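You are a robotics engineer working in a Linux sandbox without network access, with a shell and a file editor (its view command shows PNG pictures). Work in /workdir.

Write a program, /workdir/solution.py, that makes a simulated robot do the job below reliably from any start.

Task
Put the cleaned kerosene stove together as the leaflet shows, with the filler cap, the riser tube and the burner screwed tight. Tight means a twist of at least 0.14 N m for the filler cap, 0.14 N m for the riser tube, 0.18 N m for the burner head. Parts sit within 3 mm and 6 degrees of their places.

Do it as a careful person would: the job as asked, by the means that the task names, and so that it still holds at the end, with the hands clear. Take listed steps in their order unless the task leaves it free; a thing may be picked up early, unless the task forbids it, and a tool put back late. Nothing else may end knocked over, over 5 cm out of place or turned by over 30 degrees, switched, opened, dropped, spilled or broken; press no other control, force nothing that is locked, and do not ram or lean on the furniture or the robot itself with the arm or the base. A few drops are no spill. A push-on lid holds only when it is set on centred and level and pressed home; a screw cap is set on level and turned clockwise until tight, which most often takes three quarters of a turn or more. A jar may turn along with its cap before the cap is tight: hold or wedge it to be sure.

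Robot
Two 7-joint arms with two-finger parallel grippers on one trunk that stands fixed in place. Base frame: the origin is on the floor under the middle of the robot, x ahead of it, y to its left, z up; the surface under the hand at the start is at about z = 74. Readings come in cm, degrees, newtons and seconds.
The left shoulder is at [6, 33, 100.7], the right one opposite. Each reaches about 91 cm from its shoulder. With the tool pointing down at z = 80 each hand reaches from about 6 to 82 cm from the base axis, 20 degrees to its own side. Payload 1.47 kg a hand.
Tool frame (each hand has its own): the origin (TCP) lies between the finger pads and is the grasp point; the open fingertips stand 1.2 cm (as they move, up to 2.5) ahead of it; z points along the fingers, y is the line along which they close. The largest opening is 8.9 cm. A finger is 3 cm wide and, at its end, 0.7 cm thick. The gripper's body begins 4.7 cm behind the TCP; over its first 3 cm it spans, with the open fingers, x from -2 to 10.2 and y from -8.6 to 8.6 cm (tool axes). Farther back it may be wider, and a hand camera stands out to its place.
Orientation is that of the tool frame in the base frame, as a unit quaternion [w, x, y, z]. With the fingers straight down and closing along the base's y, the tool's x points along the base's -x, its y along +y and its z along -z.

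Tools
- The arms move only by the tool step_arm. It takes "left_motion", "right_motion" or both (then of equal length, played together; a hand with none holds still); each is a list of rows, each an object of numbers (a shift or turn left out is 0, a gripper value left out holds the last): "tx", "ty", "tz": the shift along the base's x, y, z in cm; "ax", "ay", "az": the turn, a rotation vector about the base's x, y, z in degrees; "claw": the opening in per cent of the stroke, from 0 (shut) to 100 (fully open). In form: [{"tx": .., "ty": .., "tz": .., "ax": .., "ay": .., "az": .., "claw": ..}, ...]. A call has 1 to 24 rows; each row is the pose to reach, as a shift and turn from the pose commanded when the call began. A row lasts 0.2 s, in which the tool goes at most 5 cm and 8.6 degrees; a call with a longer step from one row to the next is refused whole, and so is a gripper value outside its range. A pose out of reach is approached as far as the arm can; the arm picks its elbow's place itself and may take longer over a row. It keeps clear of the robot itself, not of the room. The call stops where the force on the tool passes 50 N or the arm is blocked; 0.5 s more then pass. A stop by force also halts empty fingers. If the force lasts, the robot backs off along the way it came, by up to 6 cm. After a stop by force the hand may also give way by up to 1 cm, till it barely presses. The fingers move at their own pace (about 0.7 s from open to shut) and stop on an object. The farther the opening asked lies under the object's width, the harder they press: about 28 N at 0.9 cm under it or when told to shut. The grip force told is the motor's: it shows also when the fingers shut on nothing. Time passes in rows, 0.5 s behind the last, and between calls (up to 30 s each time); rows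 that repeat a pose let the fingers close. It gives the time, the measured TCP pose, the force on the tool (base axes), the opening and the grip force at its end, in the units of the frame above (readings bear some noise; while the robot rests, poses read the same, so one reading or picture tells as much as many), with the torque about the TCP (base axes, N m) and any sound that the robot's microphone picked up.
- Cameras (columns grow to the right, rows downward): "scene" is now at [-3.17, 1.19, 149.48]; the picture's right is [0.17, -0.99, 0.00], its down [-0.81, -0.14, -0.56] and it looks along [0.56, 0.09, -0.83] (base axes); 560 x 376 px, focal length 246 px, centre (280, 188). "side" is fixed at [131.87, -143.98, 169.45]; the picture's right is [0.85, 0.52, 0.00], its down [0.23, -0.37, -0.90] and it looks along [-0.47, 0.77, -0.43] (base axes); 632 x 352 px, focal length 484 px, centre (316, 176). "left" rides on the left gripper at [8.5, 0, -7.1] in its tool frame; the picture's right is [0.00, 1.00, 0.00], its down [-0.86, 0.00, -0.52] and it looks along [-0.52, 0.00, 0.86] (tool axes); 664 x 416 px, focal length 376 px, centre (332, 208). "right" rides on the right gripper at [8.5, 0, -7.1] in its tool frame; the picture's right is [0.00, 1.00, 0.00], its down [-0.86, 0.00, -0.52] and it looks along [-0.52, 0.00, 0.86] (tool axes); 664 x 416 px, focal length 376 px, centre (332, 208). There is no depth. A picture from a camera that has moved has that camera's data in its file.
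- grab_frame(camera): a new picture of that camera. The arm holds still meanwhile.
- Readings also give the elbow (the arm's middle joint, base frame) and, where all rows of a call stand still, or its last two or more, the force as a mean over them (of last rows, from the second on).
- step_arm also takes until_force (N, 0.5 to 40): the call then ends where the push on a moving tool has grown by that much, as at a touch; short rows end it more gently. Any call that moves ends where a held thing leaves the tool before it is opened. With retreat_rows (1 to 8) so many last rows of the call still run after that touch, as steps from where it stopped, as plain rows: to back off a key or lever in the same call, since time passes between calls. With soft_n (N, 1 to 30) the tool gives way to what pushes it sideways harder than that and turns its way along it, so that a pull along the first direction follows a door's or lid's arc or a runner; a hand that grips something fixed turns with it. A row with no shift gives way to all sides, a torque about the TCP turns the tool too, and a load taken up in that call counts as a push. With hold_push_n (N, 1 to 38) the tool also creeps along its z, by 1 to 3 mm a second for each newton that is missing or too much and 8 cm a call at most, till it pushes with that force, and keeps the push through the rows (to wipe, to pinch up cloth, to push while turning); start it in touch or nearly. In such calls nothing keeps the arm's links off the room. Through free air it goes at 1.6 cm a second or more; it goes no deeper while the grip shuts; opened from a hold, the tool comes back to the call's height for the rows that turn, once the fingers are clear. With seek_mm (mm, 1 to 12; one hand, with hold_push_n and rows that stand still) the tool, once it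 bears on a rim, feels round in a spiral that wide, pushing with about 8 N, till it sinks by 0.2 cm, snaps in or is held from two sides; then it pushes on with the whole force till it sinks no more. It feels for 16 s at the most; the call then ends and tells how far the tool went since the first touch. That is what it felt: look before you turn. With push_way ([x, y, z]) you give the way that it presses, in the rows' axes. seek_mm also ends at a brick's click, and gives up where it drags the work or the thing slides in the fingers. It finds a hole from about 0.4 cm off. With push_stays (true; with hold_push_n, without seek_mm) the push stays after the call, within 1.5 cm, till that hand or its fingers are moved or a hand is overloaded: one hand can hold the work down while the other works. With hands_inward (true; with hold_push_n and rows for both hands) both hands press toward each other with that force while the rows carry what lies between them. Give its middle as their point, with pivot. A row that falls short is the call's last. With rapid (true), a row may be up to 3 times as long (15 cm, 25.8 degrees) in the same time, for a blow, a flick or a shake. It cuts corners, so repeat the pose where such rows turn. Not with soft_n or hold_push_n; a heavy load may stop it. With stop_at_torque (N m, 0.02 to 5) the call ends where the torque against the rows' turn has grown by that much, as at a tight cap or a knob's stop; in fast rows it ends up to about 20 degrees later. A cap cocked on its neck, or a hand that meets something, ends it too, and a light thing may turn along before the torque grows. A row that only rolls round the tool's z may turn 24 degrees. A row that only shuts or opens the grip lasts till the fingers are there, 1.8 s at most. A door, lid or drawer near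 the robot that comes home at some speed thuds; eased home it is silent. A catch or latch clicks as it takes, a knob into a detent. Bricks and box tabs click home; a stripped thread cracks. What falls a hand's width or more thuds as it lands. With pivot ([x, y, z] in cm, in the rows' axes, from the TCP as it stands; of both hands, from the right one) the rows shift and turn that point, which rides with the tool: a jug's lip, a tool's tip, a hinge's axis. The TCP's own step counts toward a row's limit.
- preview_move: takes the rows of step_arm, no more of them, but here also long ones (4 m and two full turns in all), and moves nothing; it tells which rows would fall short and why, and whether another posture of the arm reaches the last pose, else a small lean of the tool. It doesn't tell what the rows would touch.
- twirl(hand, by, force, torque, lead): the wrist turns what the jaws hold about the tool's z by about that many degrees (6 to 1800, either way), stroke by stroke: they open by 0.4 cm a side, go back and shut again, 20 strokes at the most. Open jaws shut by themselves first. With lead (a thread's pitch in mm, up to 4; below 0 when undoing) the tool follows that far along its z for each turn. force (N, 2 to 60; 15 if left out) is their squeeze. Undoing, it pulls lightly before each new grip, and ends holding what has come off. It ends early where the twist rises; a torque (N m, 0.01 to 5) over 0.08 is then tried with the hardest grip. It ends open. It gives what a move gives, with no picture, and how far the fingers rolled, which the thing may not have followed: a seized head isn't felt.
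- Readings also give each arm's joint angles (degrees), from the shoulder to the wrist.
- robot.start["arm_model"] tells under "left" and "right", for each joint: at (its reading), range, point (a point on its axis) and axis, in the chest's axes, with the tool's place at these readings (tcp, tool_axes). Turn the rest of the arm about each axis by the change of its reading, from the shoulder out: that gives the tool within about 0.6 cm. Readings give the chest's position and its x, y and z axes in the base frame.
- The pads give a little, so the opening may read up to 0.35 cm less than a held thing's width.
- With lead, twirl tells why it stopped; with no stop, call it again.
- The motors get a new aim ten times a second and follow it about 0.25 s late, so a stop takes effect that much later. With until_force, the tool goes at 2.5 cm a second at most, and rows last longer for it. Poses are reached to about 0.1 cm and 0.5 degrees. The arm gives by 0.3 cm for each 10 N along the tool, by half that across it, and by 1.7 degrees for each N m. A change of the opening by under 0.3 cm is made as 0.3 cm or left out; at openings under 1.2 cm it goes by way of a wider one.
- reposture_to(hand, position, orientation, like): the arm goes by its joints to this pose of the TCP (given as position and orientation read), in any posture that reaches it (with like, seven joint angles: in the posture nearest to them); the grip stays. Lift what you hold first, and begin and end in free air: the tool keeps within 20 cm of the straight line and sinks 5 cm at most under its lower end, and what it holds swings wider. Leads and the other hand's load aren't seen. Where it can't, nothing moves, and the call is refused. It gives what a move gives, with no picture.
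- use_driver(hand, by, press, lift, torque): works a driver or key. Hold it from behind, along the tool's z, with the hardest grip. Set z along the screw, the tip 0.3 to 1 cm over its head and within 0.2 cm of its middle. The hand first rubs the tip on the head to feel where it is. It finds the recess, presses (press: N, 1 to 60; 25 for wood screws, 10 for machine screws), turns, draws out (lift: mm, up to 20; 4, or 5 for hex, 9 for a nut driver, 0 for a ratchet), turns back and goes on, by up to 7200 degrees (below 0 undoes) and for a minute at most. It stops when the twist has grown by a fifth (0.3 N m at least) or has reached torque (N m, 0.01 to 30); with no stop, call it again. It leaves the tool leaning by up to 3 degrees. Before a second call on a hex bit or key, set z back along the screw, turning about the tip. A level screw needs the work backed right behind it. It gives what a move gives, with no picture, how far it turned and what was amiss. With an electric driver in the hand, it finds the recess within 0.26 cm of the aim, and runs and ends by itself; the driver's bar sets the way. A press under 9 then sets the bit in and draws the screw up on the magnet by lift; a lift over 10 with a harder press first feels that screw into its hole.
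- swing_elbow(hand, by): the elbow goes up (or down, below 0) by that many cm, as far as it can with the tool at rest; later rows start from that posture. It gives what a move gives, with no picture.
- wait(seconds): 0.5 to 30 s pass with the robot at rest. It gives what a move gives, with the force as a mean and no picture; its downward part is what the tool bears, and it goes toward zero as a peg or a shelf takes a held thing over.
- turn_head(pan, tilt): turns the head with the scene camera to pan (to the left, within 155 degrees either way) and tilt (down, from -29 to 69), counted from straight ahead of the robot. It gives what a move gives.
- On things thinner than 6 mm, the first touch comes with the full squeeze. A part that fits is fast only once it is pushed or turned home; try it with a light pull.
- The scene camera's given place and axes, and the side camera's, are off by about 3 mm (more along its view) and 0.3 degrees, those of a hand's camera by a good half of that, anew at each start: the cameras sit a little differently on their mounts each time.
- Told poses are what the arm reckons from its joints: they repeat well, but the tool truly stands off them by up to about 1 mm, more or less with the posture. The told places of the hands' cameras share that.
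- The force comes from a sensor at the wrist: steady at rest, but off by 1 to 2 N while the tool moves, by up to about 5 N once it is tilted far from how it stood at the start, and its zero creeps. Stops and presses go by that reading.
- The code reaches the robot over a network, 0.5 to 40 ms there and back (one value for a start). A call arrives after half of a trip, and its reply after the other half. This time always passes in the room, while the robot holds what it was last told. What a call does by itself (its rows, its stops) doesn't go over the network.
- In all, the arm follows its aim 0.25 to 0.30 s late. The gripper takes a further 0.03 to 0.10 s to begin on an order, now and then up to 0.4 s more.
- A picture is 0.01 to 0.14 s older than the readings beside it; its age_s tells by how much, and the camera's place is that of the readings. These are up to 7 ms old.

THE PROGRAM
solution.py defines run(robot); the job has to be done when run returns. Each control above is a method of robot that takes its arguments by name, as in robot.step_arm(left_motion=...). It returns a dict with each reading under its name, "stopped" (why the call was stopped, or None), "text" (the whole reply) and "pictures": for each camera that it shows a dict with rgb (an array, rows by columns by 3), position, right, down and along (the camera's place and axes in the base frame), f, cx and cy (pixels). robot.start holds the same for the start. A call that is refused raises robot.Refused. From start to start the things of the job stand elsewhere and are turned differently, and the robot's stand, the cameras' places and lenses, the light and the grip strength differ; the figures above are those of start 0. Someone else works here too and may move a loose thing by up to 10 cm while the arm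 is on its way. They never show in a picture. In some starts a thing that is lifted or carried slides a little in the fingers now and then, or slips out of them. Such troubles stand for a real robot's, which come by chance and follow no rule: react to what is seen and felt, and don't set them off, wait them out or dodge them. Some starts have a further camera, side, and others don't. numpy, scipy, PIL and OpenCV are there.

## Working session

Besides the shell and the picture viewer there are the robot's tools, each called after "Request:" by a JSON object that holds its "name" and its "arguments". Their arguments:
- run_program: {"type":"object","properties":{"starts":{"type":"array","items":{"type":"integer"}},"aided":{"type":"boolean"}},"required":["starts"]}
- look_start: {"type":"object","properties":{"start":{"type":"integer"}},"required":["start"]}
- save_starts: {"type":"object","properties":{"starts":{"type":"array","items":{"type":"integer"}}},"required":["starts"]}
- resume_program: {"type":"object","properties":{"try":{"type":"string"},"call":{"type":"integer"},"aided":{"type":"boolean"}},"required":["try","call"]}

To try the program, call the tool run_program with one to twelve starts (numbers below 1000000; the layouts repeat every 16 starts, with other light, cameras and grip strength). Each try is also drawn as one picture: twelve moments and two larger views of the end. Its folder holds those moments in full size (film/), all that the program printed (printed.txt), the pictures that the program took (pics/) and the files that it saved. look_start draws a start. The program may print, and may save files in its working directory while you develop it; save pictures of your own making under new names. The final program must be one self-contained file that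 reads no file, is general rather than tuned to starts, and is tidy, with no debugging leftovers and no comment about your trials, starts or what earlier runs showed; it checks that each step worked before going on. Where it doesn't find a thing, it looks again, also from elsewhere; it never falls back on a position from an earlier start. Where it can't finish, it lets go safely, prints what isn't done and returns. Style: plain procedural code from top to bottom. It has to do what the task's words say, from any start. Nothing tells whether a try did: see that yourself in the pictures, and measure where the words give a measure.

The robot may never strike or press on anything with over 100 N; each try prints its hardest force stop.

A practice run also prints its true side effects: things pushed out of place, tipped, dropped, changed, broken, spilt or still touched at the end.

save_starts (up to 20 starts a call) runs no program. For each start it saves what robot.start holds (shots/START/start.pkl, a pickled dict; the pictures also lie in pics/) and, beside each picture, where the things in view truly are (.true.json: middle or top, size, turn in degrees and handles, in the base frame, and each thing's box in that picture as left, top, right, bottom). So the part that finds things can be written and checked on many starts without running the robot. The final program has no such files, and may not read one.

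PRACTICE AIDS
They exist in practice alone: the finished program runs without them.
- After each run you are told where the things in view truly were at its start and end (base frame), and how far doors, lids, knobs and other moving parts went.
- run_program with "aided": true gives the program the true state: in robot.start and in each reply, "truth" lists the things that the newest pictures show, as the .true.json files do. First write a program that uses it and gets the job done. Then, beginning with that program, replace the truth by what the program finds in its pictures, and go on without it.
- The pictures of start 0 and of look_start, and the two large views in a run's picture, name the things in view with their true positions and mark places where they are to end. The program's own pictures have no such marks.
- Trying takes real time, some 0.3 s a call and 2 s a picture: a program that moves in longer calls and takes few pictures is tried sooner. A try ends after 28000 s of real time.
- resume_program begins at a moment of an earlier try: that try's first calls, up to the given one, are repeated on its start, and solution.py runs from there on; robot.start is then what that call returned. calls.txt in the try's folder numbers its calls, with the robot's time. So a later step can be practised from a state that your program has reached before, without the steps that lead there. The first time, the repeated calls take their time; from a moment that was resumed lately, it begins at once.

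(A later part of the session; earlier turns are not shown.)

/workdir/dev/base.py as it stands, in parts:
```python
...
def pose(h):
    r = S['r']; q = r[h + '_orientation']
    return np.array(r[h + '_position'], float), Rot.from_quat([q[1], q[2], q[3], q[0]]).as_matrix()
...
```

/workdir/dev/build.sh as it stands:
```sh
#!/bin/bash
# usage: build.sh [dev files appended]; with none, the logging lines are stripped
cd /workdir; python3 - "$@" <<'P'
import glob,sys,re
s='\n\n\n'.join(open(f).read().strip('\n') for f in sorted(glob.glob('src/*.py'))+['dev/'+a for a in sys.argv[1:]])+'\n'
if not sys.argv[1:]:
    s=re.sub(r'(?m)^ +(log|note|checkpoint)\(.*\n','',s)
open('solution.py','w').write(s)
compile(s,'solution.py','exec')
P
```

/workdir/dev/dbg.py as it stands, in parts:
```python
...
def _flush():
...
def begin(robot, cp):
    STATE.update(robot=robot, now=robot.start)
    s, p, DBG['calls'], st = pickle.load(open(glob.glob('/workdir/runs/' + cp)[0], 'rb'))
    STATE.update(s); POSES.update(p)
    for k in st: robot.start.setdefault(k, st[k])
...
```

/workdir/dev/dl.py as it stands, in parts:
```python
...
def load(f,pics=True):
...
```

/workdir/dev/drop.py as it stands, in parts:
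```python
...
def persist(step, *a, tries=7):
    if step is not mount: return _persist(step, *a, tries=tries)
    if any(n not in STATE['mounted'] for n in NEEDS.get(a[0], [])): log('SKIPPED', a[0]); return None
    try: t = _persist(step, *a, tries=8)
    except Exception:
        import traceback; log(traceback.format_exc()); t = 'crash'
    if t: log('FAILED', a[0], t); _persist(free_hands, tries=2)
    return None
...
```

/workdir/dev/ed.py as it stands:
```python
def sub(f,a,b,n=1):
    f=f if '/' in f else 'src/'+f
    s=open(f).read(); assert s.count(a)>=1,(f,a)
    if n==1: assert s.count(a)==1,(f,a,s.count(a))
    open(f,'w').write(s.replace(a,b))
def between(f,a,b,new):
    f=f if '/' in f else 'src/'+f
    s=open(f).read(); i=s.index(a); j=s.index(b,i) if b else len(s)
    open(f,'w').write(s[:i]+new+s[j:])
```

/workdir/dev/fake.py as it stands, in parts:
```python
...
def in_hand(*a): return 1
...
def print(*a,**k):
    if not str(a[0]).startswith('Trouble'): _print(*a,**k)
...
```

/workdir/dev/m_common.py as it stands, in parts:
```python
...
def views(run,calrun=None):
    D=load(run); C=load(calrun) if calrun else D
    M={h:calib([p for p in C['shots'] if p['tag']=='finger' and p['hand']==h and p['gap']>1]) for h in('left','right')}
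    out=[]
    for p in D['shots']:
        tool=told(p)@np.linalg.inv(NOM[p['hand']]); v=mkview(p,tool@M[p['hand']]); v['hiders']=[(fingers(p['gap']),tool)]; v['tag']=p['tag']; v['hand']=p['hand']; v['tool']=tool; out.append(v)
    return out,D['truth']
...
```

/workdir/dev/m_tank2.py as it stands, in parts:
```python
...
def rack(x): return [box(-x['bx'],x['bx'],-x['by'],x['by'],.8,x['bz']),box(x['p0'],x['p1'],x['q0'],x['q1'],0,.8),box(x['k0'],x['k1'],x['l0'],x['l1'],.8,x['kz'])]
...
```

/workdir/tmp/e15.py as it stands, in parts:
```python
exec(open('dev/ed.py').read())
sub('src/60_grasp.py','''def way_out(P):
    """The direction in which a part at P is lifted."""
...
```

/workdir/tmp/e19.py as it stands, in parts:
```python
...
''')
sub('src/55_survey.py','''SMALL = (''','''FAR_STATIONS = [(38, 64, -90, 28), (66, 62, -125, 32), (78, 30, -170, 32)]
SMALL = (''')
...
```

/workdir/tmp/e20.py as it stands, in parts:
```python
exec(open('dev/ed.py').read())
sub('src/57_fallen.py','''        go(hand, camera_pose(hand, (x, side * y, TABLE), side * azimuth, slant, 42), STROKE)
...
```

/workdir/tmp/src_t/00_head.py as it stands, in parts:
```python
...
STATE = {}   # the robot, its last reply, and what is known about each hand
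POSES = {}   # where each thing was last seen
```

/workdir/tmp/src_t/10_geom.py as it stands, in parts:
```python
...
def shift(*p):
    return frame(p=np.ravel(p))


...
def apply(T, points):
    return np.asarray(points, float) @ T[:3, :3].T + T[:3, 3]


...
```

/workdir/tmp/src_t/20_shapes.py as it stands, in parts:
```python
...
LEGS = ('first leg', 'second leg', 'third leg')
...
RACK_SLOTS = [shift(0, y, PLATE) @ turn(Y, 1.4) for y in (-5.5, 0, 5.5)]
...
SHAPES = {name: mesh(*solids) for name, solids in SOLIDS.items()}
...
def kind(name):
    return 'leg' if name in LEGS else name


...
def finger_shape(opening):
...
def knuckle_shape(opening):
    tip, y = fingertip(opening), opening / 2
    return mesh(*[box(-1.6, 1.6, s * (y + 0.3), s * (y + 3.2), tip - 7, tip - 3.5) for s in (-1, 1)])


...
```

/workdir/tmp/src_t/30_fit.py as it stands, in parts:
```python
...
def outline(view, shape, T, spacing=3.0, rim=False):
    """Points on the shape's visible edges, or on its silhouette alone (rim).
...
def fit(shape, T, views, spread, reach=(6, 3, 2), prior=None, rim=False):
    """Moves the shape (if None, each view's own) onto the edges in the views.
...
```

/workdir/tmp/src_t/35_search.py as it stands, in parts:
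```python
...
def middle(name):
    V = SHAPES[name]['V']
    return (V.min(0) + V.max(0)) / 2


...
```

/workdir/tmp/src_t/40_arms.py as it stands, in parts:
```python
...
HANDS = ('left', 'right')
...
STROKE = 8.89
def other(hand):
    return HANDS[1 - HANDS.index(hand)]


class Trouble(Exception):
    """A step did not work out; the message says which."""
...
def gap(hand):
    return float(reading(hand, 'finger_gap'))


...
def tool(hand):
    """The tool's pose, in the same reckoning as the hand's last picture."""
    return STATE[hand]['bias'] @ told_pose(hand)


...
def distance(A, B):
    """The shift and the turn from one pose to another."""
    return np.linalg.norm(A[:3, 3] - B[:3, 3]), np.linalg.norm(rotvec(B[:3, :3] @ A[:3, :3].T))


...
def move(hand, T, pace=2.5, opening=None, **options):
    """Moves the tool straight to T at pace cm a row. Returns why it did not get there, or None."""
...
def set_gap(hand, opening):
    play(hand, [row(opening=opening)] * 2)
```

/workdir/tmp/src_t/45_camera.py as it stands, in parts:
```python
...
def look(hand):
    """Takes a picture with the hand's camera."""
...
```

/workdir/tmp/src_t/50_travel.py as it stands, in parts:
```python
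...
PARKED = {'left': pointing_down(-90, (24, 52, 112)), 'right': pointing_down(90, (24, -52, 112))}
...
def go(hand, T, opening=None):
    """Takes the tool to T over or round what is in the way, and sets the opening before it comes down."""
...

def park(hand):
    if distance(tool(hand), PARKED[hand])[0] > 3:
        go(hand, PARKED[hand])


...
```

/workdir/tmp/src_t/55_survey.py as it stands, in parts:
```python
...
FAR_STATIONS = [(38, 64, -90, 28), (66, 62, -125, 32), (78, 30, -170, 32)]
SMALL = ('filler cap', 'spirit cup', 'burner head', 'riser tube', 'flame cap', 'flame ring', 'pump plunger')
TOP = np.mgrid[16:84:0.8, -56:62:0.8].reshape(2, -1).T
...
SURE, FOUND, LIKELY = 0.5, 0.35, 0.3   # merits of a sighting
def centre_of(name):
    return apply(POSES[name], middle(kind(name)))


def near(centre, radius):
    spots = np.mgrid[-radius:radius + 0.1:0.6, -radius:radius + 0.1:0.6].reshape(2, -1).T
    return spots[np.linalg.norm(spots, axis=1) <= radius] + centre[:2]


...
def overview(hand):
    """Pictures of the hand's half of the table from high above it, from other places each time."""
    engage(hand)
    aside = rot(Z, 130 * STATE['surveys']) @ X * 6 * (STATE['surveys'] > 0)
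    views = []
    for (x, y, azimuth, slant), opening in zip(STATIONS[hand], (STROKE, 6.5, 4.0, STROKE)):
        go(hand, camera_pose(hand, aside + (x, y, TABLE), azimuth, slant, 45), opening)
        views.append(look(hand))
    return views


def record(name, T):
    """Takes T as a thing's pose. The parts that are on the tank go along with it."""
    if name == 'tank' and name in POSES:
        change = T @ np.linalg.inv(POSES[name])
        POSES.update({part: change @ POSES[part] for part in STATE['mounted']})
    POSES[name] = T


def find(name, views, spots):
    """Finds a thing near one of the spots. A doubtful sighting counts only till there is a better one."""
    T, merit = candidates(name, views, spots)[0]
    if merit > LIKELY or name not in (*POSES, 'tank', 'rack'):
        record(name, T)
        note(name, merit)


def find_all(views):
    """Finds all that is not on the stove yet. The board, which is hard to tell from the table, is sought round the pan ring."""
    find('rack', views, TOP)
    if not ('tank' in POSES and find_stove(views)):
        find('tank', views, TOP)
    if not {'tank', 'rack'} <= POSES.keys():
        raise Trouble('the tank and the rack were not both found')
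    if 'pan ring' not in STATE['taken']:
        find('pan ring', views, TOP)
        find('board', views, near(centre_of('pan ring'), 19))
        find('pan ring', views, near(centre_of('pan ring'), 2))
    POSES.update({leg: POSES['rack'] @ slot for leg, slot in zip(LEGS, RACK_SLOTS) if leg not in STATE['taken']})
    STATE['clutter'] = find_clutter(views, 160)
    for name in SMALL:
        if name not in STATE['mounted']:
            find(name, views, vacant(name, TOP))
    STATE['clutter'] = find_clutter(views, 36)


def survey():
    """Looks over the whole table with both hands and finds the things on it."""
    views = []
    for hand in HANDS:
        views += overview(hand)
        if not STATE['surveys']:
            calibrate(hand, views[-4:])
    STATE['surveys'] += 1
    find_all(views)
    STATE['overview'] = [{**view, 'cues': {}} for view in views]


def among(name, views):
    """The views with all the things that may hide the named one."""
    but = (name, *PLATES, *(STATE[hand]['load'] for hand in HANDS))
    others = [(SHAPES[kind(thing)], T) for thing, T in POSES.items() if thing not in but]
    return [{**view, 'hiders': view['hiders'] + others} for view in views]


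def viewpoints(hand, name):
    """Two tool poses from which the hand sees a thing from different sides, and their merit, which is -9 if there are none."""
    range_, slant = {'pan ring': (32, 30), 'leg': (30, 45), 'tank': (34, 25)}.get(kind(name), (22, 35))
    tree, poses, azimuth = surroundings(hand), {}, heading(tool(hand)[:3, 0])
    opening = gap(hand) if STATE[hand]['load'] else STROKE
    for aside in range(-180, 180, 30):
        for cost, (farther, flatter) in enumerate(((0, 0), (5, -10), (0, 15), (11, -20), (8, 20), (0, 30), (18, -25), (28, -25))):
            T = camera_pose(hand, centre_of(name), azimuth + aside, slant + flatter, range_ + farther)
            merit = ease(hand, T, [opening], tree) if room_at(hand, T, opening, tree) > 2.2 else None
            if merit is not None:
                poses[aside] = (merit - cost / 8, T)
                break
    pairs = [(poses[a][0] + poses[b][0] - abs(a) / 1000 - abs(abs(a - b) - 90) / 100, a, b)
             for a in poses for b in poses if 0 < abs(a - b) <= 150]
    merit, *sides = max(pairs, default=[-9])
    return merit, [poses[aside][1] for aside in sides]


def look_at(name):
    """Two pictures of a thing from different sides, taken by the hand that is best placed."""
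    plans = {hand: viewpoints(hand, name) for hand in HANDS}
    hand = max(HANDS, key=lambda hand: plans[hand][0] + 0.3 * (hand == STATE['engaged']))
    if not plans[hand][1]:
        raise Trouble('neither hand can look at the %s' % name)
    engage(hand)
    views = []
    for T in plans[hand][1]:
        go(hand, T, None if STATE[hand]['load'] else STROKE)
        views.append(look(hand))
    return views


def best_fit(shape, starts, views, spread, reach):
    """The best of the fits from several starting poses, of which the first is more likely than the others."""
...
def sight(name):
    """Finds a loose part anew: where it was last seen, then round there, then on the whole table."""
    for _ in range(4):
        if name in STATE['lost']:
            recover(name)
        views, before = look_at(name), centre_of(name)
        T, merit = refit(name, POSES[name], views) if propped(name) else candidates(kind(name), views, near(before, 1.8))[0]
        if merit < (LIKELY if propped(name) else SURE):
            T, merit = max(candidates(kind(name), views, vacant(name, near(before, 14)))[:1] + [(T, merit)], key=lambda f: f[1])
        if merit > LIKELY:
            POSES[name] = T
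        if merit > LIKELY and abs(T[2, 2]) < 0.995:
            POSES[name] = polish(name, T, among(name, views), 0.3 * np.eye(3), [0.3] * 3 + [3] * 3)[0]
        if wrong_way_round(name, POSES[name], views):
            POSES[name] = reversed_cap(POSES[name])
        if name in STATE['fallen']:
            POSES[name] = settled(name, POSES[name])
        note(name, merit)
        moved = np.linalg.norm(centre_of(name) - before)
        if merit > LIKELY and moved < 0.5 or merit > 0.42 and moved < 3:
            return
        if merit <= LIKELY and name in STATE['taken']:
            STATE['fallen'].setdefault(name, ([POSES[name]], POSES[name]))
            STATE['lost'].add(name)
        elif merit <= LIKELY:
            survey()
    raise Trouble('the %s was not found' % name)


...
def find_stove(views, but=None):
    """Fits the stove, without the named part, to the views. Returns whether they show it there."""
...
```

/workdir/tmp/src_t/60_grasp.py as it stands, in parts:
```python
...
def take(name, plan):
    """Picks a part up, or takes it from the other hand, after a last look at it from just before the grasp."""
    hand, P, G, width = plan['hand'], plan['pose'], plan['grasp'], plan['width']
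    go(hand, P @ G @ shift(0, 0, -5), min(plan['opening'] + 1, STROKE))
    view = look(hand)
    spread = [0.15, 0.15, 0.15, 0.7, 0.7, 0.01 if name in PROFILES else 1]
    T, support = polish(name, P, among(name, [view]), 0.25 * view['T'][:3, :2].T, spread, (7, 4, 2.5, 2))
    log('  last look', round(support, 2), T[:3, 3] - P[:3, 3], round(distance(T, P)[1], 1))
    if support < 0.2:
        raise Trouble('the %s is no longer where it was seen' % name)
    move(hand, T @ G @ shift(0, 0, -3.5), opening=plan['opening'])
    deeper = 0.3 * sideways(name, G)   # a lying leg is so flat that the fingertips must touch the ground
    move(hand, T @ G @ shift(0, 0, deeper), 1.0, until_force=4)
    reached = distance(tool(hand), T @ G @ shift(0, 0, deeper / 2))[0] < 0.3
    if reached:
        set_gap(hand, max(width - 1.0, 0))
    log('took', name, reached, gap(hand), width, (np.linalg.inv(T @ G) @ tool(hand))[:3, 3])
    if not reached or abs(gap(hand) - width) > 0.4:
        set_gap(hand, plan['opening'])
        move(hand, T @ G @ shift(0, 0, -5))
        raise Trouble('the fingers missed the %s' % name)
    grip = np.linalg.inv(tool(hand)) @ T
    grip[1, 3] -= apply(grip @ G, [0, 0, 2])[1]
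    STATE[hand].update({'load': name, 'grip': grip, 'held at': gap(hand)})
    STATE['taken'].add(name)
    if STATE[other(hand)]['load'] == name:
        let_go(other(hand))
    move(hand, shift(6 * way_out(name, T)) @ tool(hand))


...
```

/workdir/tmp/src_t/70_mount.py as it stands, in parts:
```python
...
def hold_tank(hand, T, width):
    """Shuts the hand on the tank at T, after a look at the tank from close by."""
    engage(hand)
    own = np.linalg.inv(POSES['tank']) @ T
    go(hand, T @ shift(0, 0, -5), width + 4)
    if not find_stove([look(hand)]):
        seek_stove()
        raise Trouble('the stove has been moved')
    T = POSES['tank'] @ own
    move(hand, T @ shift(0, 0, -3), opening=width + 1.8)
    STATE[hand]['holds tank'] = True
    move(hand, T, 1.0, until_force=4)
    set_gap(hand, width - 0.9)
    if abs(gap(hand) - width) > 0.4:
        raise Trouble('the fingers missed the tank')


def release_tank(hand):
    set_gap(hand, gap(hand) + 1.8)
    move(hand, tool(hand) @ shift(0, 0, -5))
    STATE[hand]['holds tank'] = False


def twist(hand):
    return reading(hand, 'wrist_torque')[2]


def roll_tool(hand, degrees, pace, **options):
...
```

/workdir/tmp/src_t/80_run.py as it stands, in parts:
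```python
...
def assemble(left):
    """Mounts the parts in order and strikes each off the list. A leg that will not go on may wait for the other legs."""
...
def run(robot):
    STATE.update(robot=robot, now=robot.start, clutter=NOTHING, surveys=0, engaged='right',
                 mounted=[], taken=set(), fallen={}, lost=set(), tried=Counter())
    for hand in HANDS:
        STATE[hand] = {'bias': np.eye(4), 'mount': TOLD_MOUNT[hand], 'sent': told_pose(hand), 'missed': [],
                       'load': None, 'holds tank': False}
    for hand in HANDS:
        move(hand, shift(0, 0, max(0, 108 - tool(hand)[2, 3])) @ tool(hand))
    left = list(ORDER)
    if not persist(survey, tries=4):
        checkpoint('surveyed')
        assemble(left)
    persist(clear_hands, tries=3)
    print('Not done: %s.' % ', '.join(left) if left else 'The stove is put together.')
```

```bash
cd /workdir && cp -r src tmp/src_v15 && python3 - <<'E'
exec(open('dev/ed.py').read())
f='src/55_survey.py'
sub(f,'''    views = []
    for hand in HANDS:
        views += overview(hand)
''','''    views = []
    for hand in HANDS:
        move(hand, shift(0, 0, max(0, 108 - tool(hand)[2, 3])) @ tool(hand))
    for hand in HANDS:
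        views += overview(hand)
''')
sub('src/80_run.py','''    for hand in HANDS:
        move(hand, shift(0, 0, max(0, 108 - tool(hand)[2, 3])) @ tool(hand))
''','')
sub(f,'''        for cost, (farther, flatter) in enumerate(((0, 0), (5, -10), (0, 15), (11, -20), (8, 20), (0, 30), (18, -25), (28, -25))):
''','''        for cost, (farther, flatter) in enumerate(DODGES):
''')
sub(f,'''SMALL = (''','''# Ways to vary a close look, the best first: cm farther off and degrees flatter.
VARIATIONS = [(0, 0), (5, -10), (0, 15), (11, -20), (8, 20), (0, 30), (18, -25), (28, -25), (15, 0), (20, 15), (30, 15)]
SMALL = (''')
sub(f,'enumerate(DODGES)','enumerate(VARIATIONS)')
sub(f,'''def look_at(name):
    """Two pictures of a thing from different sides, taken by the hand that is best placed."""
''','''def rack_gone(view):
    """Whether a picture shows the rack's place, but not the rack."""
    seen = among('rack', [view])
    in_sight = len(outline(seen[0], SHAPES['rack'], POSES['rack'])[0]) > 150
    return in_sight and fit(SHAPES['rack'], POSES['rack'], seen, [0.3, 0.3, 0.1, 0.1, 0.1, 1])[1] < 0.2


def look_at(name):
    """Two pictures of a thing from different sides, taken by the hand that is best placed.

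    The legs in the rack are tall, so it is found anew as soon as it is missed, while the hands are free for that.
    """
''')
sub(f,'''        go(hand, T, None if STATE[hand]['load'] else STROKE)
        views.append(look(hand))
''','''        go(hand, T, None if STATE[hand]['load'] else STROKE)
        views.append(look(hand))
        if not any(STATE[either]['load'] for either in HANDS) and STATE['surveys'] < 6 and rack_gone(views[-1]):
            survey()
            return look_at(name)
''')
sub(f,'''    """Finds a loose part anew: where it was last seen, then round there, then on the whole table."""
    for _ in range(4):
''','''    """Finds a loose part anew: where it was last seen, then round there, then on the whole table.

    If someone has moved it, what it stood on may have been moved too, so all things are looked for again.
    """
    for attempt in range(4):
''')
sub(f,'''        if merit > LIKELY:
            POSES[name] = T
        if merit > LIKELY and abs''','''        if name not in STATE['taken'] and (merit <= LIKELY or np.linalg.norm(apply(T, middle(kind(name))) - before) > 3):
            survey()
        if merit > LIKELY:
            POSES[name] = T
        if merit > LIKELY and abs''')
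sub(f,'''        if merit <= LIKELY and name in STATE['taken']:
            STATE['fallen'].setdefault(name, ([POSES[name]], POSES[name]))
            STATE['lost'].add(name)
        elif merit <= LIKELY:
            survey()
''','''        if merit <= LIKELY and (name in STATE['taken'] or attempt > 1):
            STATE['fallen'].setdefault(name, ([POSES[name]], POSES[name]))
            STATE['lost'].add(name)
''')
sub('src/50_travel.py','''def park(hand):
''','''def release_tank(hand):
    if STATE[hand]['holds tank']:
        set_gap(hand, gap(hand) + 1.8)
        move(hand, tool(hand) @ shift(0, 0, -5))
        STATE[hand]['holds tank'] = False


def park(hand):
    release_tank(hand)
''')
sub('src/70_mount.py','''def release_tank(hand):
    set_gap(hand, gap(hand) + 1.8)
    move(hand, tool(hand) @ shift(0, 0, -5))
    STATE[hand]['holds tank'] = False


''','')
E
sed -n '/^def sight/,/^def stove_shape/p' src/55_survey.py; cat dev/t_rack.py; cat dev/far.py; cat dev/push.py | head -40; sed -n 1,200p runs/041_start7/log.txt | grep -n "checkpoint\|look\|TROUBLE\|seen"
```

```text
def sight(name):
    """Finds a loose part anew: where it was last seen, then round there, then on the whole table.

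    If someone has moved it, what it stood on may have been moved too, so all things are looked for again.
    """
    for attempt in range(4):
        if name in STATE['lost']:
            recover(name)
        views, before = look_at(name), centre_of(name)
        T, merit = refit(name, POSES[name], views) if propped(name) else candidates(kind(name), views, near(before, 1.8))[0]
        if merit < (LIKELY if propped(name) else SURE):
            T, merit = max(candidates(kind(name), views, vacant(name, near(before, 14)))[:1] + [(T, merit)], key=lambda f: f[1])
        if name not in STATE['taken'] and (merit <= LIKELY or np.linalg.norm(apply(T, middle(kind(name))) - before) > 3):
            survey()
        if merit > LIKELY:
            POSES[name] = T
        if merit > LIKELY and abs(T[2, 2]) < 0.995:
            POSES[name] = polish(name, T, among(name, views), 0.3 * np.eye(3), [0.3] * 3 + [3] * 3)[0]
        if wrong_way_round(name, POSES[name], views):
            POSES[name] = reversed_cap(POSES[name])
        if name in STATE['fallen']:
            POSES[name] = settled(name, POSES[name])
        note(name, merit)
        moved = np.linalg.norm(centre_of(name) - before)
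        if merit > LIKELY and moved < 0.5 or merit > 0.42 and moved < 3:
            return
        if merit <= LIKELY and (name in STATE['taken'] or attempt > 1):
            STATE['fallen'].setdefault(name, ([POSES[name]], POSES[name]))
            STATE['lost'].add(name)
    raise Trouble('the %s was not found' % name)


def stove_shape(but=None):
def run(robot):
    begin(robot, '041_start7/cp_put_filler_cap.pkl')
    call('wait', seconds=3)
    r = robot.grab_frame(camera='scene'); print([t['centre'] for t in r['truth'] if t['name'] == 'stove leg'])
    t = STATE['now']['time_s']
    jump('left', PARKED['left'], posture('left', PARKED['left']))
    r = robot.grab_frame(camera='scene')
    print(STATE['now']['time_s'] - t, reading('left', 'joint angles'), [t['centre'] for t in r['truth'] if t['name'] == 'stove leg'])
# ---- development only: lays a part far out on the table and forgets where
ORDER = ('filler cap', 'pump plunger')
FAR = {'pump plunger': (62, 71)}
_take_far = take
def take(name, plan):
    was = POSES[name]; _take_far(name, plan)
    if name in FAR:
        hand = plan['hand']; spot = np.array(FAR.pop(name), float)
        go(hand, shift(*(spot - tool(hand)[:2, 3]), 86 - tool(hand)[2, 3]) @ tool(hand))
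        move(hand, shift(0, 0, -4) @ tool(hand), until_force=3)
        STATE[hand]['load'] = None; set_gap(hand, 7); move(hand, shift(0, 0, 15) @ tool(hand))
        POSES[name] = was; STATE['fallen'][name] = [was], shift(0, 0, 15) @ was; STATE['lost'].add(name)
        raise Trouble('the %s was left far out' % name)
# ---- development only (after dbg.py, drop.py): pushes parts toward the tank or the rack, to try the way out
PUSH = {}; INTO = [False]
_route4, _ways4, _nudge4 = route, ways_into_the_open, nudge
def route(name, goal):
    found = _route4(name, goal); INTO[0] = False
    if found[0] is None: PUSH[name] = 0; log('TIGHT', name, centre_of(name))
    elif PUSH.get(name) and (name not in LEGS or name in STATE['fallen'] and abs(POSES[name][2, 2]) < 0.5):
        PUSH[name] -= 1; INTO[0] = True; return None, None
    return found
def ways_into_the_open(name):
    if not INTO[0]: return _ways4(name)
    points, others = apply(POSES[name], POINTS[kind(name)][::4]), things(name)
    tree = cKDTree(others[others[:, 2] > points[:, 2].min() + 0.4]); high = cKDTree(others[others[:, 2] > TABLE + 3.5])
    ways = [rot(Z, a) @ X * length for a in range(0, 360, 20) for length in (2, 4, 6, 8)]
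    return [(-3 * high.query(points + w)[0].min(), w) for w in ways if all(tree.query(points + w * s)[0].min() > 0.5 for s in np.linspace(0.3, 1, 8))]
def nudge(name):
    log('NUDGE', name, 'into' if INTO[0] else 'OUT', centre_of(name), round(angle(POSES[name][:3, 2], Z)))
    try: _nudge4(name)
    except Trouble:
        if INTO[0]: PUSH[name] = 0
        raise
    log('   expected', apply(STATE['fallen'][name][1], middle(kind(name))))
def run(robot):
    random.seed(str(robot.start['left_position']) + str(robot.start['pictures']['left']['rgb'].sum()))
    for name in random.sample(SMALL, 3): PUSH[name] = 2; DROP[name] = random.choice(['carry', 'hover', 'carry', None])
    name = random.choice(LEGS[:2]); PUSH[name] = 1; DROP[name] = 'carry'
    log('DROPS', DROP, PUSH)
    _run2(_Spy(robot))
5:5 look left
8:8 look left
11:11 look left
14:14 look left
17:17 look right
20:20 look right
23:23 look right
26:26 look right
27:  seen rack 0.57 [56.78 37.45 75.84] tilt 0.1 89.5
28:  seen tank 0.44 [58.51 12.56 79.37] tilt 0.0 -76.6
29:  seen pan ring 0.61 [ 64.31 -15.12  75.39] tilt 1.9 
30:  seen board 0.56 [ 56.61 -15.16  74.69] tilt 0.2 0.1
31:  seen pan ring 0.64 [ 64.05 -15.12  76.16] tilt 0.4 
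32:  seen filler cap 0.72 [ 52.11 -25.85  75.6 ] tilt 0.0 
33:  seen spirit cup 0.57 [ 43.6  -15.11  75.34] tilt 0.2 
34:  seen burner head 0.69 [43.59 -6.61 77.32] tilt 0.1 
35:  seen riser tube 0.59 [ 47.06 -26.37  76.09] tilt 95.3 
36:  seen flame cap 0.62 [ 50.93 -18.53  75.96] tilt 0.0 
37:  seen flame ring 0.63 [52.04 -7.64 75.8 ] tilt 0.3 
38:  seen pump plunger 0.54 [59.82 42.35 78.44] tilt 0.1 
39:== checkpoint surveyed call 26 t 43.7 18:24:53
41:28 look right
43:30 look right
44:  seen filler cap 0.86 [ 52.13 -25.78  75.62] tilt 0.1 
50:35 look left
51:  last look 0.66 [0.09 0.01 0.05] 0.1
57:TROUBLE the filler cap slipped out of the fingers
61:43 look right
63:45 look right
67:49 look left
70:52 look left
73:55 look left
76:58 look left
79:61 look right
82:64 look right
85:67 look right
88:70 look right
96:72 look right
98:74 look right
108:76 look right
110:78 look right
111:  seen filler cap 0.75 [ 51.13 -25.95  75.6 ] tilt 0.0 
115:81 look right
116:  last look 0.77 [ 0.01  0.03 -0.01] 0.0
124:88 look right
132:93 look right
134:TROUBLE the filler cap is the wrong way round
135:TROUBLE the filler cap cannot be brought to its place as it is held
138:96 look right
146:103 look right
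148:105 look right
149:  seen filler cap 0.75 [40.95  5.93 75.46] tilt 87.4 
156:111 look left
157:  last look 0.67 [-0.06 -0.01 -0.05] 0.1
165:118 look left
172:124 look left
174:  seen tank 0.46 [58.57 12.64 79.49] tilt 0.0 -76.7
183:== checkpoint put filler cap call 131 t 315.4 18:32:05
189:136 look right
190:  seen tank 0.65 [58.3  12.47 79.31] tilt 0.0 -77.0
197:143 look left
199:145 look left
200:  seen tank 0.48 [58.41 12.46 79.39] tilt 0.0 -77.0
```

```bash
cd /workdir && python3 - <<'E'
exec(open('dev/ed.py').read())
f='src/55_survey.py'
sub(f,'''    views = []
    for hand in HANDS:
        move(hand, shift(0, 0, max(0, 108 - tool(hand)[2, 3])) @ tool(hand))
    for hand in HANDS:
''','''    views = []
    rise()
    for hand in HANDS:
''')
sub('src/50_travel.py','''def release_tank(hand):
''','''def rise():
    """Lifts the hands straight up to well above all that stands on the table."""
    for hand in HANDS:
        move(hand, shift(0, 0, max(0, 108 - tool(hand)[2, 3])) @ tool(hand))


def release_tank(hand):
''')
sub(f,'''def rack_gone(view):
    """Whether a picture shows the rack's place, but not the rack."""
    seen = among('rack', [view])
    in_sight = len(outline(seen[0], SHAPES['rack'], POSES['rack'])[0]) > 150
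    return in_sight and fit(SHAPES['rack'], POSES['rack'], seen, [0.3, 0.3, 0.1, 0.1, 0.1, 1])[1] < 0.2


def look_at(name):
    """Two pictures of a thing from different sides, taken by the hand that is best placed.

    The legs in the rack are tall, so it is found anew as soon as it is missed, while the hands are free for that.
    """
''','''def watch(hand):
    """Takes a picture. If it shows the rack's place without the rack, that is found anew, since the tall legs stand in it."""
    view = look(hand)
    seen, shape, T = among('rack', [view]), SHAPES['rack'], POSES['rack']
    if parked(other(hand)) and STATE['alarms'] < 3 and len(outline(seen[0], shape, T)[0]) > 150:
        if fit(shape, T, seen, [0.3, 0.3, 0.1, 0.1, 0.1, 1])[1] < 0.2:
            STATE['alarms'] += 1
            rise()
            find('rack', look_at('rack'), near(centre_of('rack'), 22))
            raise Trouble('the rack has been moved')
    return view


def look_at(name):
    """Two pictures of a thing from different sides, taken by the hand that is best placed."""
''')
sub(f,'''        views.append(look(hand))
        if not any(STATE[either]['load'] for either in HANDS) and STATE['surveys'] < 6 and rack_gone(views[-1]):
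            survey()
            return look_at(name)
''','''        views.append(look(hand) if name == 'rack' else watch(hand))
''')
sub(f,"""'tank': (34, 25)}""","""'tank': (34, 25), 'rack': (45, 25)}""")
sub(f,'''    """Takes T as a thing's pose. The parts that are on the tank go along with it."""
''','''    """Takes T as a thing's pose. The parts on the tank and the legs in the rack go along with them."""
    if name == 'rack':
        POSES.update({leg: T @ slot for leg, slot in zip(LEGS, RACK_SLOTS) if leg not in STATE['taken']})
''')
sub(f,'''    POSES.update({leg: POSES['rack'] @ slot for leg, slot in zip(LEGS, RACK_SLOTS) if leg not in STATE['taken']})
''','')
sub('src/50_travel.py','''def park(hand):
    release_tank(hand)
    if distance(tool(hand), PARKED[hand])[0] > 3:
''','''def parked(hand):
    return distance(tool(hand), PARKED[hand])[0] < 3


def park(hand):
    release_tank(hand)
    if not parked(hand):
''')
sub('src/80_run.py',"surveys=0, ","surveys=0, alarms=0, ")
sub('src/60_grasp.py','''    view = look(hand)
    spread = [0.15''','''    view = watch(hand)
    spread = [0.15''')
sub('src/70_mount.py','''                views.append(look(hand))
                if in_hand''','''                views.append(watch(hand))
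                if in_hand''')
sub('src/70_mount.py',"find_stove([look(hand)])","find_stove([watch(hand)])")
E
grep -n "look(hand)\|watch(hand)" src/*.py; cat dev/fake.py | head -80
```

```text
src/45_camera.py:12:def look(hand):
src/55_survey.py:62:        views.append(look(hand))
src/55_survey.py:140:def watch(hand):
src/55_survey.py:142:    view = look(hand)
src/55_survey.py:163:        views.append(look(hand) if name == 'rack' else watch(hand))
src/57_fallen.py:133:            views.append(look(hand))
src/60_grasp.py:189:    view = watch(hand)
src/60_grasp.py:295:    in_hand(hand, look(hand))
src/60_grasp.py:359:            in_hand(hand, look(hand))
src/70_mount.py:56:                views.append(watch(hand))
src/70_mount.py:144:    if not find_stove([watch(hand)]):
src/70_mount.py:188:        views.append(look(hand))
# kinematic stand-in for the robot: tests planning and travel, with perfect perception
exec(open('/workdir/dev/data.py').read())
import traceback, os
OUT=[]; VERB=os.environ.get('VERB')
def log(*a):
    if a[0] in ('TROUBLE',): OUT.append('\n   !! '+str(a[1]))
    if a[0]=='plan' and (a[2]<0.2 or a[-1] or VERB): OUT.append(f"[{CUR[0][:7]} {a[1][0]} m{a[2]} w{a[3]} t{a[6]} L{a[8]}{' VIA'*a[9]}]")
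    if a[0]=='turning': OUT.append(f"<{a[2][0]}{a[4]}>")
def note(*a): pass
def checkpoint(*a): pass
CUR=['']
class Fake:
    class Refused(Exception): pass
    def __init__(s,st):
        s.start=st; s.q={h:np.array(st[h+'_joint angles'],float) for h in HANDS}; s.g={h:8.89 for h in HANDS}; s.w={h:0 for h in HANDS}; s.t=0; s.n=0; s.low={}
    def reply(s,stopped=None):
        r={'stopped':stopped,'text':'','time_s':s.t}; s.n+=1
        for h in HANDS:
            T=forward(h,s.q[h])[0]
            r.update({h+'_position':T[:3,3],h+'_orientation':np.roll(Rotation.from_matrix(T[:3,:3]).as_quat(),1),h+'_finger_gap':s.g[h],h+'_joint angles':s.q[h].copy(),h+'_force':np.zeros(3),h+'_wrist_torque':np.zeros(3)})
        return r
    def step_arm(s,left_motion=None,right_motion=None,**o):
        h='left' if left_motion else 'right'; rows=left_motion or right_motion; T0=forward(h,s.q[h])[0]; s.t+=.5+.2*len(rows)
        assert len(rows)<=24
        for r in rows:
            T=frame(Rotation.from_rotvec([r['ax'],r['ay'],r['az']],degrees=True).as_matrix()@T0[:3,:3],T0[:3,3]+[r['tx'],r['ty'],r['tz']])
            q=inverse(h,T,s.q[h],0,0)
            if q is None: OUT.append(f'\n   ~~ row falls short {CUR[0]} {h} {T[:3,3].round()} {s.q[h].round()} '+' '.join(f.name for f in traceback.extract_stack()[-6:-3])); break
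            s.q[h]=q
            if 'claw' in r: s.g[h]=max(r['claw']*STROKE/100,min(s.w[h],s.g[h]))
        if 'until_force' not in o and 'stop_at_torque' not in o and 'tank' in POSES:
            ot=arm_points(other(h),s.q[other(h)],s.g[other(h)])
            c=min(clearance(shift(0,0,50)@forward(h,s.q[h])[0],s.g[h],ot+50*Z)+1,arm_clearance(h,s.q[h],cKDTree(ot))+1)
            if c<1.1: OUT.append(f'\n   ~~ arms close {c:.1f} {CUR[0]} {h} {forward(h,s.q[h])[0][:3,3].round()} {forward(other(h),s.q[other(h)])[0][:3,3].round()} hand {clearance(forward(h,s.q[h])[0],s.g[h],ot):.1f} '+' '.join(f.name for f in traceback.extract_stack()[-8:-4]))
        return s.reply()
    def preview_move(s,**a): return {'text':''}
    def reposture_to(s,hand,position,orientation,like):
        P=np.array([forward(hand,s.q[hand]+(np.array(like)-s.q[hand])*t)[0][:3,3] for t in np.linspace(0,1,25)])
        if cKDTree(np.linspace(P[0],P[-1],50)).query(P)[0].max()>20 or min(P[0,2],P[-1,2])-P[:,2].min()>5: OUT.append('\n  ~~ corridor')
        if like[3]>165: OUT.append(f'(q4 {like[3]:.0f} {CUR[0][:6]})')
        s.t+=1+np.abs(np.array(like)-s.q[hand]).max()/60; s.q[hand]=np.array(like); return s.reply()
def look(hand): return {'hiders':[],'T':tool(hand),'hand':hand,'tool':tool(hand)}
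def in_hand(*a): return 1
def find_stove(*a): return True
def refit(name,T,views): return T,1
def polish(name,T,*a): return T,1
def candidates(name,views,spots): return [(POSES[CUR[0]],1)]
def among(name,views): return views
def survey():
    for h in HANDS: overview(h)
_take,_hold,_stroke,_letgo=take,hold_tank,stroke,let_go
def take(name,plan): STATE['robot'].w[plan['hand']]=plan['width']; _take(name,plan)
def hold_tank(hand,T,w): STATE['robot'].w[hand]=w; STATE['robot'].w[other(hand)]=GRIPS[CUR[0]][0][0]; _hold(hand,T,w)
def stroke(hand,span,pace,wanted):
    t,f=_stroke(hand,span,pace,wanted); return t,0.3*((np.linalg.inv(seat(CUR[0]))@POSES[CUR[0]])[2,3]<0.1)
def lower(hand,goal,force,beyond):
    move(hand,carry_to(hand,goal),until_force=3); return 0
_lay=lay_down
def lay_down(hand,places):
    name=STATE[hand]['load']; _lay(hand,places)
    if name not in LEGS or POSES[name][2,2]<.9: POSES[name]=laid(name,centre_of(name)[:2],POSES[name][:3,:3])
_mount=mount
def mount(name): CUR[0]=name; _mount(name)
def trial(s,change=None,order=None):
    global ORDER
    P,c,st=pickle.load(open(f'/workdir/tmp/scene{s}.pkl','rb'))
    POSES.clear(); POSES.update(P); OUT.clear(); r=Fake(st); t0=time.time()
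    STATE.update(robot=r,clutter=np.r_[c,NOTHING],surveys=0,mounted=[],taken=set(),fallen={},lost=set(),tried=Counter(),engaged='right',overview=[{'f':376,'centre':np.array([332,208]),'rgb':np.empty((416,664,0))}]); STATE['now']=r.reply()
    for h in HANDS: STATE[h]={'bias':np.eye(4),'mount':TOLD_MOUNT[h],'sent':told_pose(h),'missed':[],'load':None,'holds tank':False}
    for h in HANDS: move(h,shift(0,0,max(0,108-tool(h)[2,3]))@tool(h))
    if not order: survey()
    for name in ORDER:
        if order and name not in order:
            if ORDER.index(name)>ORDER.index(order[-1]): break
            POSES[name]=seat(name); STATE['mounted'].append(name); continue
        if change: change(name)
        if persist(mount,name,tries=3): OUT.append('\n   FAILED '+name); r.q={h:posture(h,PARKED[h]) for h in HANDS}; STATE['now']=r.reply(); [STATE[h].update({'load':None,'holds tank':False}) for h in HANDS]; POSES[name]=seat(name); STATE['mounted']=list(ORDER[:ORDER.index(name)+1])
    persist(clear_hands)
    return f'{s}: sim {r.t:.0f}s {r.n} calls cpu {time.time()-t0:.0f}s '+' '.join(OUT)
_go=go
```

```bash
cd /workdir && python3 - <<'E'
exec(open('dev/ed.py').read())
sub('dev/fake.py',"def in_hand(*a): return 1","def watch(hand): return look(hand)\ndef in_hand(*a): return 1")
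E
tail -12 runs/041_start199/calls.txt | cut -c1-200; tail -12 runs/041_start199/log.txt | cut -c1-200; sed -n 128,137p runs/041_start7/calls.txt | cut -c1-160; ls runs/041_start7/v0[012]*.pkl runs/041_start199/v0[012]*.pkl; ls runs/045*; grep -n "^\(299\|30[0-9]\|31[0-9]\) " runs/041_start199/log.txt | cut -c1-160
```

```text
302 685.8 s step_arm
303 685.8 s grab_frame
304 698.5 s reposture_to
305 702.4 s reposture_to
306 704.3 s reposture_to
307 706.6 s step_arm
308 706.6 s grab_frame
309 711.7 s step_arm
310 717.4 s reposture_to
311 719.7 s reposture_to
312 719.7 s grab_frame
313 737.1 s reposture_to
   guess False [74.11 30.87 75.2 ] [-0.46 -0.89  0.03] 0.48 0.63 0.63
   guess False [74.11 30.87 75.19] [-0.46 -0.89  0.03] 0.48 0.62 0.62
   guess False [74.07 30.91 75.23] [-0.43 -0.9   0.  ] 0.45 0.6 0.6
   guess False [73.45 31.09 75.78] [-0.25 -0.96 -0.14] 0.24 0.46 0.46
   guess False [71.82 26.68 77.44] [ 0.32  0.59 -0.74] 0.18 0.37 0.37
   guess False [73.26 30.97 76.16] [-0.18 -0.93 -0.31] 0.23 0.43 0.43
   guess False [71.26 28.26 77.69] [ 0.54  0.07 -0.84] 0.15 0.38 0.38
   guess False [72.24 27.99 77.34] [ 0.28  0.22 -0.93] 0.16 0.36 0.36
TROUBLE neither hand can look at the pump plunger
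TROUBLE neither hand can look at the pump plunger
TROUBLE neither hand can look at the pump plunger
311 repo l  p[ 24.08  51.91 112.01] f[-0.1 -0.5 -1. ] m[ 0.08 -0.02  0.  ] g8.88/0 
128 309.7 s step_arm
129 310.6 s step_arm
130 312.9 s step_arm
131 314.1 s step_arm
132 315.4 s step_arm
133 319.7 s step_arm
134 322.3 s reposture_to
135 325.7 s reposture_to
136 327.1 s step_arm
137 327.1 s grab_frame
runs/041_start199/v005.pkl
runs/041_start199/v008.pkl
runs/041_start199/v011.pkl
runs/041_start199/v014.pkl
runs/041_start199/v017.pkl
runs/041_start199/v020.pkl
runs/041_start199/v023.pkl
runs/041_start199/v026.pkl
runs/041_start199/v028.pkl
runs/041_start7/v005.pkl
runs/041_start7/v008.pkl
runs/041_start7/v011.pkl
runs/041_start7/v014.pkl
runs/041_start7/v017.pkl
runs/041_start7/v020.pkl
runs/041_start7/v023.pkl
runs/041_start7/v026.pkl
runs/041_start7/v028.pkl
calls.txt
film
film.png
log.txt
pics
printed.txt
solution.py
414:299 repo r  p[ 47.82  -8.02 107.68] f[-0.4  1.2  0.8] m[-0.18 -0.08  0.02] g4.03/0 
415:300 step r  p[ 47.84  -8.03 107.68] f[-0.3  1.3  0.5] m[-0.18 -0.05  0.02] g8.85/0 
416:301 look right
423:302 repo r  p[ 24.12 -51.95 112.03] f[-0.3  1.3  0.4] m[-0.18 -0.05  0.  ] g8.85/0 
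424:303 repo l  p[ 42.51  29.91 102.67] f[-0.1 -0.8 -0.9] m[ 0.15 -0.03  0.01] g8.88/0 
425:304 repo l  p[70.94 25.21 91.48] f[ 0.2 -1.2 -0.6] m[ 0.19 -0.01  0.03] g8.88/0 
426:305 step l  p[70.89 25.28 85.53] f[ 0.4 -0.7 -1.1] m[0.14 0.02 0.03] g8.88/0 
427:306 look left
428:307 step l  p[ 70.88  25.26 106.53] f[ 0.4 -0.5 -0.9] m[0.12 0.03 0.03] g8.88/0 
429:308 repo l  p[ 62.77  34.69 104.45] f[ 0.6  0.  -1.3] m[-0.02  0.01 -0.02] g8.88/0 
430:309 repo l  p[74.09 39.66 83.28] f[ 0.3  0.  -1.7] m[-0.12  0.03 -0.03] g8.88/0 
431:310 look left
444:311 repo l  p[ 24.08  51.91 112.01] f[-0.1 -0.5 -1. ] m[ 0.08 -0.02  0.  ] g8.88/0 
```

```bash
cd /workdir && cat > dev/t_rack.py <<'E'
def old_overview(run):
    out = []
    for k in range(5, 27, 3):
        v = dict(pickle.load(open('/workdir/runs/%s/v%03d.pkl' % (run, k), 'rb'))[0])
        v['rgb'] = cv2.imdecode(v['rgb'], 1).astype(np.float32); v['cues'] = {}; v['fresh'] = np.ones_like(v['rgb'][..., 0])
        v['hiders'] = [(finger_shape(v['gap']), v['tool']), (knuckle_shape(v['gap']), v['tool'])]; out.append(v)
    return out
def run(robot):
    try:
        if robot.start['time_s'] < 400:
            begin(robot, '041_start7/cp_put_filler_cap.pkl'); STATE['overview'] = old_overview('041_start7'); left = ['filler cap', 'pump plunger']
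        else:
            begin(robot, '041_start199/cp_done_filler_cap.pkl'); STATE['overview'] = old_overview('041_start199'); left = ['pump plunger']
            n = 'pump plunger'; STATE['taken'].add(n); STATE['lost'].add(n); STATE['fallen'][n] = [POSES[n]], shift(72, 40, 85)
        STATE['alarms'] = 0
        assemble(left); persist(clear_hands, tries=3); print('left', left)
    finally: _flush()
E
dev/build.sh dbg.py t_rack.py
```

```text
(no output)
```

Request:
{"name": "resume_program", "arguments": {"try": "041_start7", "call": 132}}

```text
start 7: the program ran to its end; ended at 538 s after 105 calls; force stops 0; side effects: none; picture: runs/046_start7/film.png
truly, at the start (base frame, cm): stove tank middle [58.4, 12.7, 79.4], turned 13.0 degrees; spirit cup middle [43.5, -15.0, 75.4], turned -90.0 degrees; flame ring middle [52.0, -7.5, 75.7], turned -90.0 degrees; flame cap middle [50.9, -18.4, 75.9], turned -28.0 degrees; pump plunger middle [59.7, 42.4, 78.4], turned 118.0 degrees; stove leg middle [48.2, 35.6, 84.3], turned -91.0 degrees; stove leg middle [53.7, 35.5, 84.3], turned -91.0 degrees; stove leg middle [59.2, 35.5, 84.3], turned -91.0 degrees; pan ring middle [64.0, -15.0, 76.1], turned -90.0 degrees; filler cap middle [52.1, -25.7, 75.6], turned -5.0 degrees; riser tube middle [47.0, -26.2, 76.1], turned -24.0 degrees; burner head middle [43.5, -6.5, 77.2], turned -90.0 degrees; leg rack middle [56.7, 37.5, 75.9], turned -91.0 degrees; burner parts board middle [56.5, -15.0, 74.8], turned -90.0 degrees
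truly, at the end (base frame, cm): stove tank middle [58.4, 12.8, 79.4], turned 13.0 degrees; spirit cup middle [43.5, -15.0, 75.4], turned -90.0 degrees; flame ring middle [52.0, -7.5, 75.7], turned -90.0 degrees; flame cap middle [50.9, -18.4, 75.9], turned -28.0 degrees; pump plunger middle [60.5, 4.0, 83.7], turned 89.0 degrees; stove leg middle [48.2, 35.6, 84.3], turned -91.0 degrees; stove leg middle [53.7, 35.5, 84.3], turned -91.0 degrees; stove leg middle [59.2, 35.5, 84.3], turned -91.0 degrees; pan ring middle [64.0, -15.0, 76.1], turned -90.0 degrees; filler cap middle [62.8, 16.9, 82.2], turned -168.0 degrees; riser tube middle [47.1, -26.4, 76.2], turned -36.0 degrees; burner head middle [43.5, -6.5, 77.2], turned -90.0 degrees
left []
```

Request:
{"name": "resume_program", "arguments": {"try": "041_start199", "call": 313}}

```text
start 199: the program ran to its end; ended at 875 s after 68 calls; force stops 0; side effects: none; picture: runs/047_start199/film.png
truly, at the start (base frame, cm): stove tank middle [58.4, 12.7, 79.4], turned 13.0 degrees; spirit cup middle [43.5, -15.0, 75.4], turned -90.0 degrees; flame ring middle [52.0, -7.5, 75.7], turned -90.0 degrees; flame cap middle [50.9, -18.4, 75.9], turned -28.0 degrees; pump plunger middle [59.7, 42.4, 78.4], turned 118.0 degrees; stove leg middle [48.2, 35.6, 84.3], turned -91.0 degrees; stove leg middle [53.7, 35.5, 84.3], turned -91.0 degrees; stove leg middle [59.2, 35.5, 84.3], turned -91.0 degrees; pan ring middle [64.0, -15.0, 76.1], turned -90.0 degrees; filler cap middle [52.1, -25.7, 75.6], turned -5.0 degrees; riser tube middle [47.0, -26.2, 76.1], turned -24.0 degrees; burner head middle [43.5, -6.5, 77.2], turned -90.0 degrees; burner parts board middle [56.5, -15.0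, 74.8], turned -90.0 degrees; leg rack middle [56.7, 37.5, 75.9], turned -91.0 degrees
truly, at the end (base frame, cm): stove tank middle [58.5, 12.8, 79.4], turned 13.0 degrees; spirit cup middle [43.5, -15.0, 75.4], turned -90.0 degrees; flame ring middle [52.0, -7.5, 75.7], turned -90.0 degrees; flame cap middle [50.9, -18.4, 75.9], turned -28.0 degrees; pump plunger middle [60.6, 4.0, 83.7], turned 49.0 degrees; stove leg middle [48.2, 35.6, 84.3], turned -91.0 degrees; stove leg middle [53.7, 35.5, 84.3], turned -91.0 degrees; stove leg middle [59.2, 35.5, 84.3], turned -91.0 degrees; pan ring middle [64.0, -15.0, 76.1], turned -90.0 degrees; filler cap middle [62.9, 16.8, 82.2], turned 5.0 degrees; riser tube middle [47.2, -26.4, 76.2], turned -36.0 degrees; burner head middle [43.5, -6.5, 77.2], turned -90.0 degrees
left []
```

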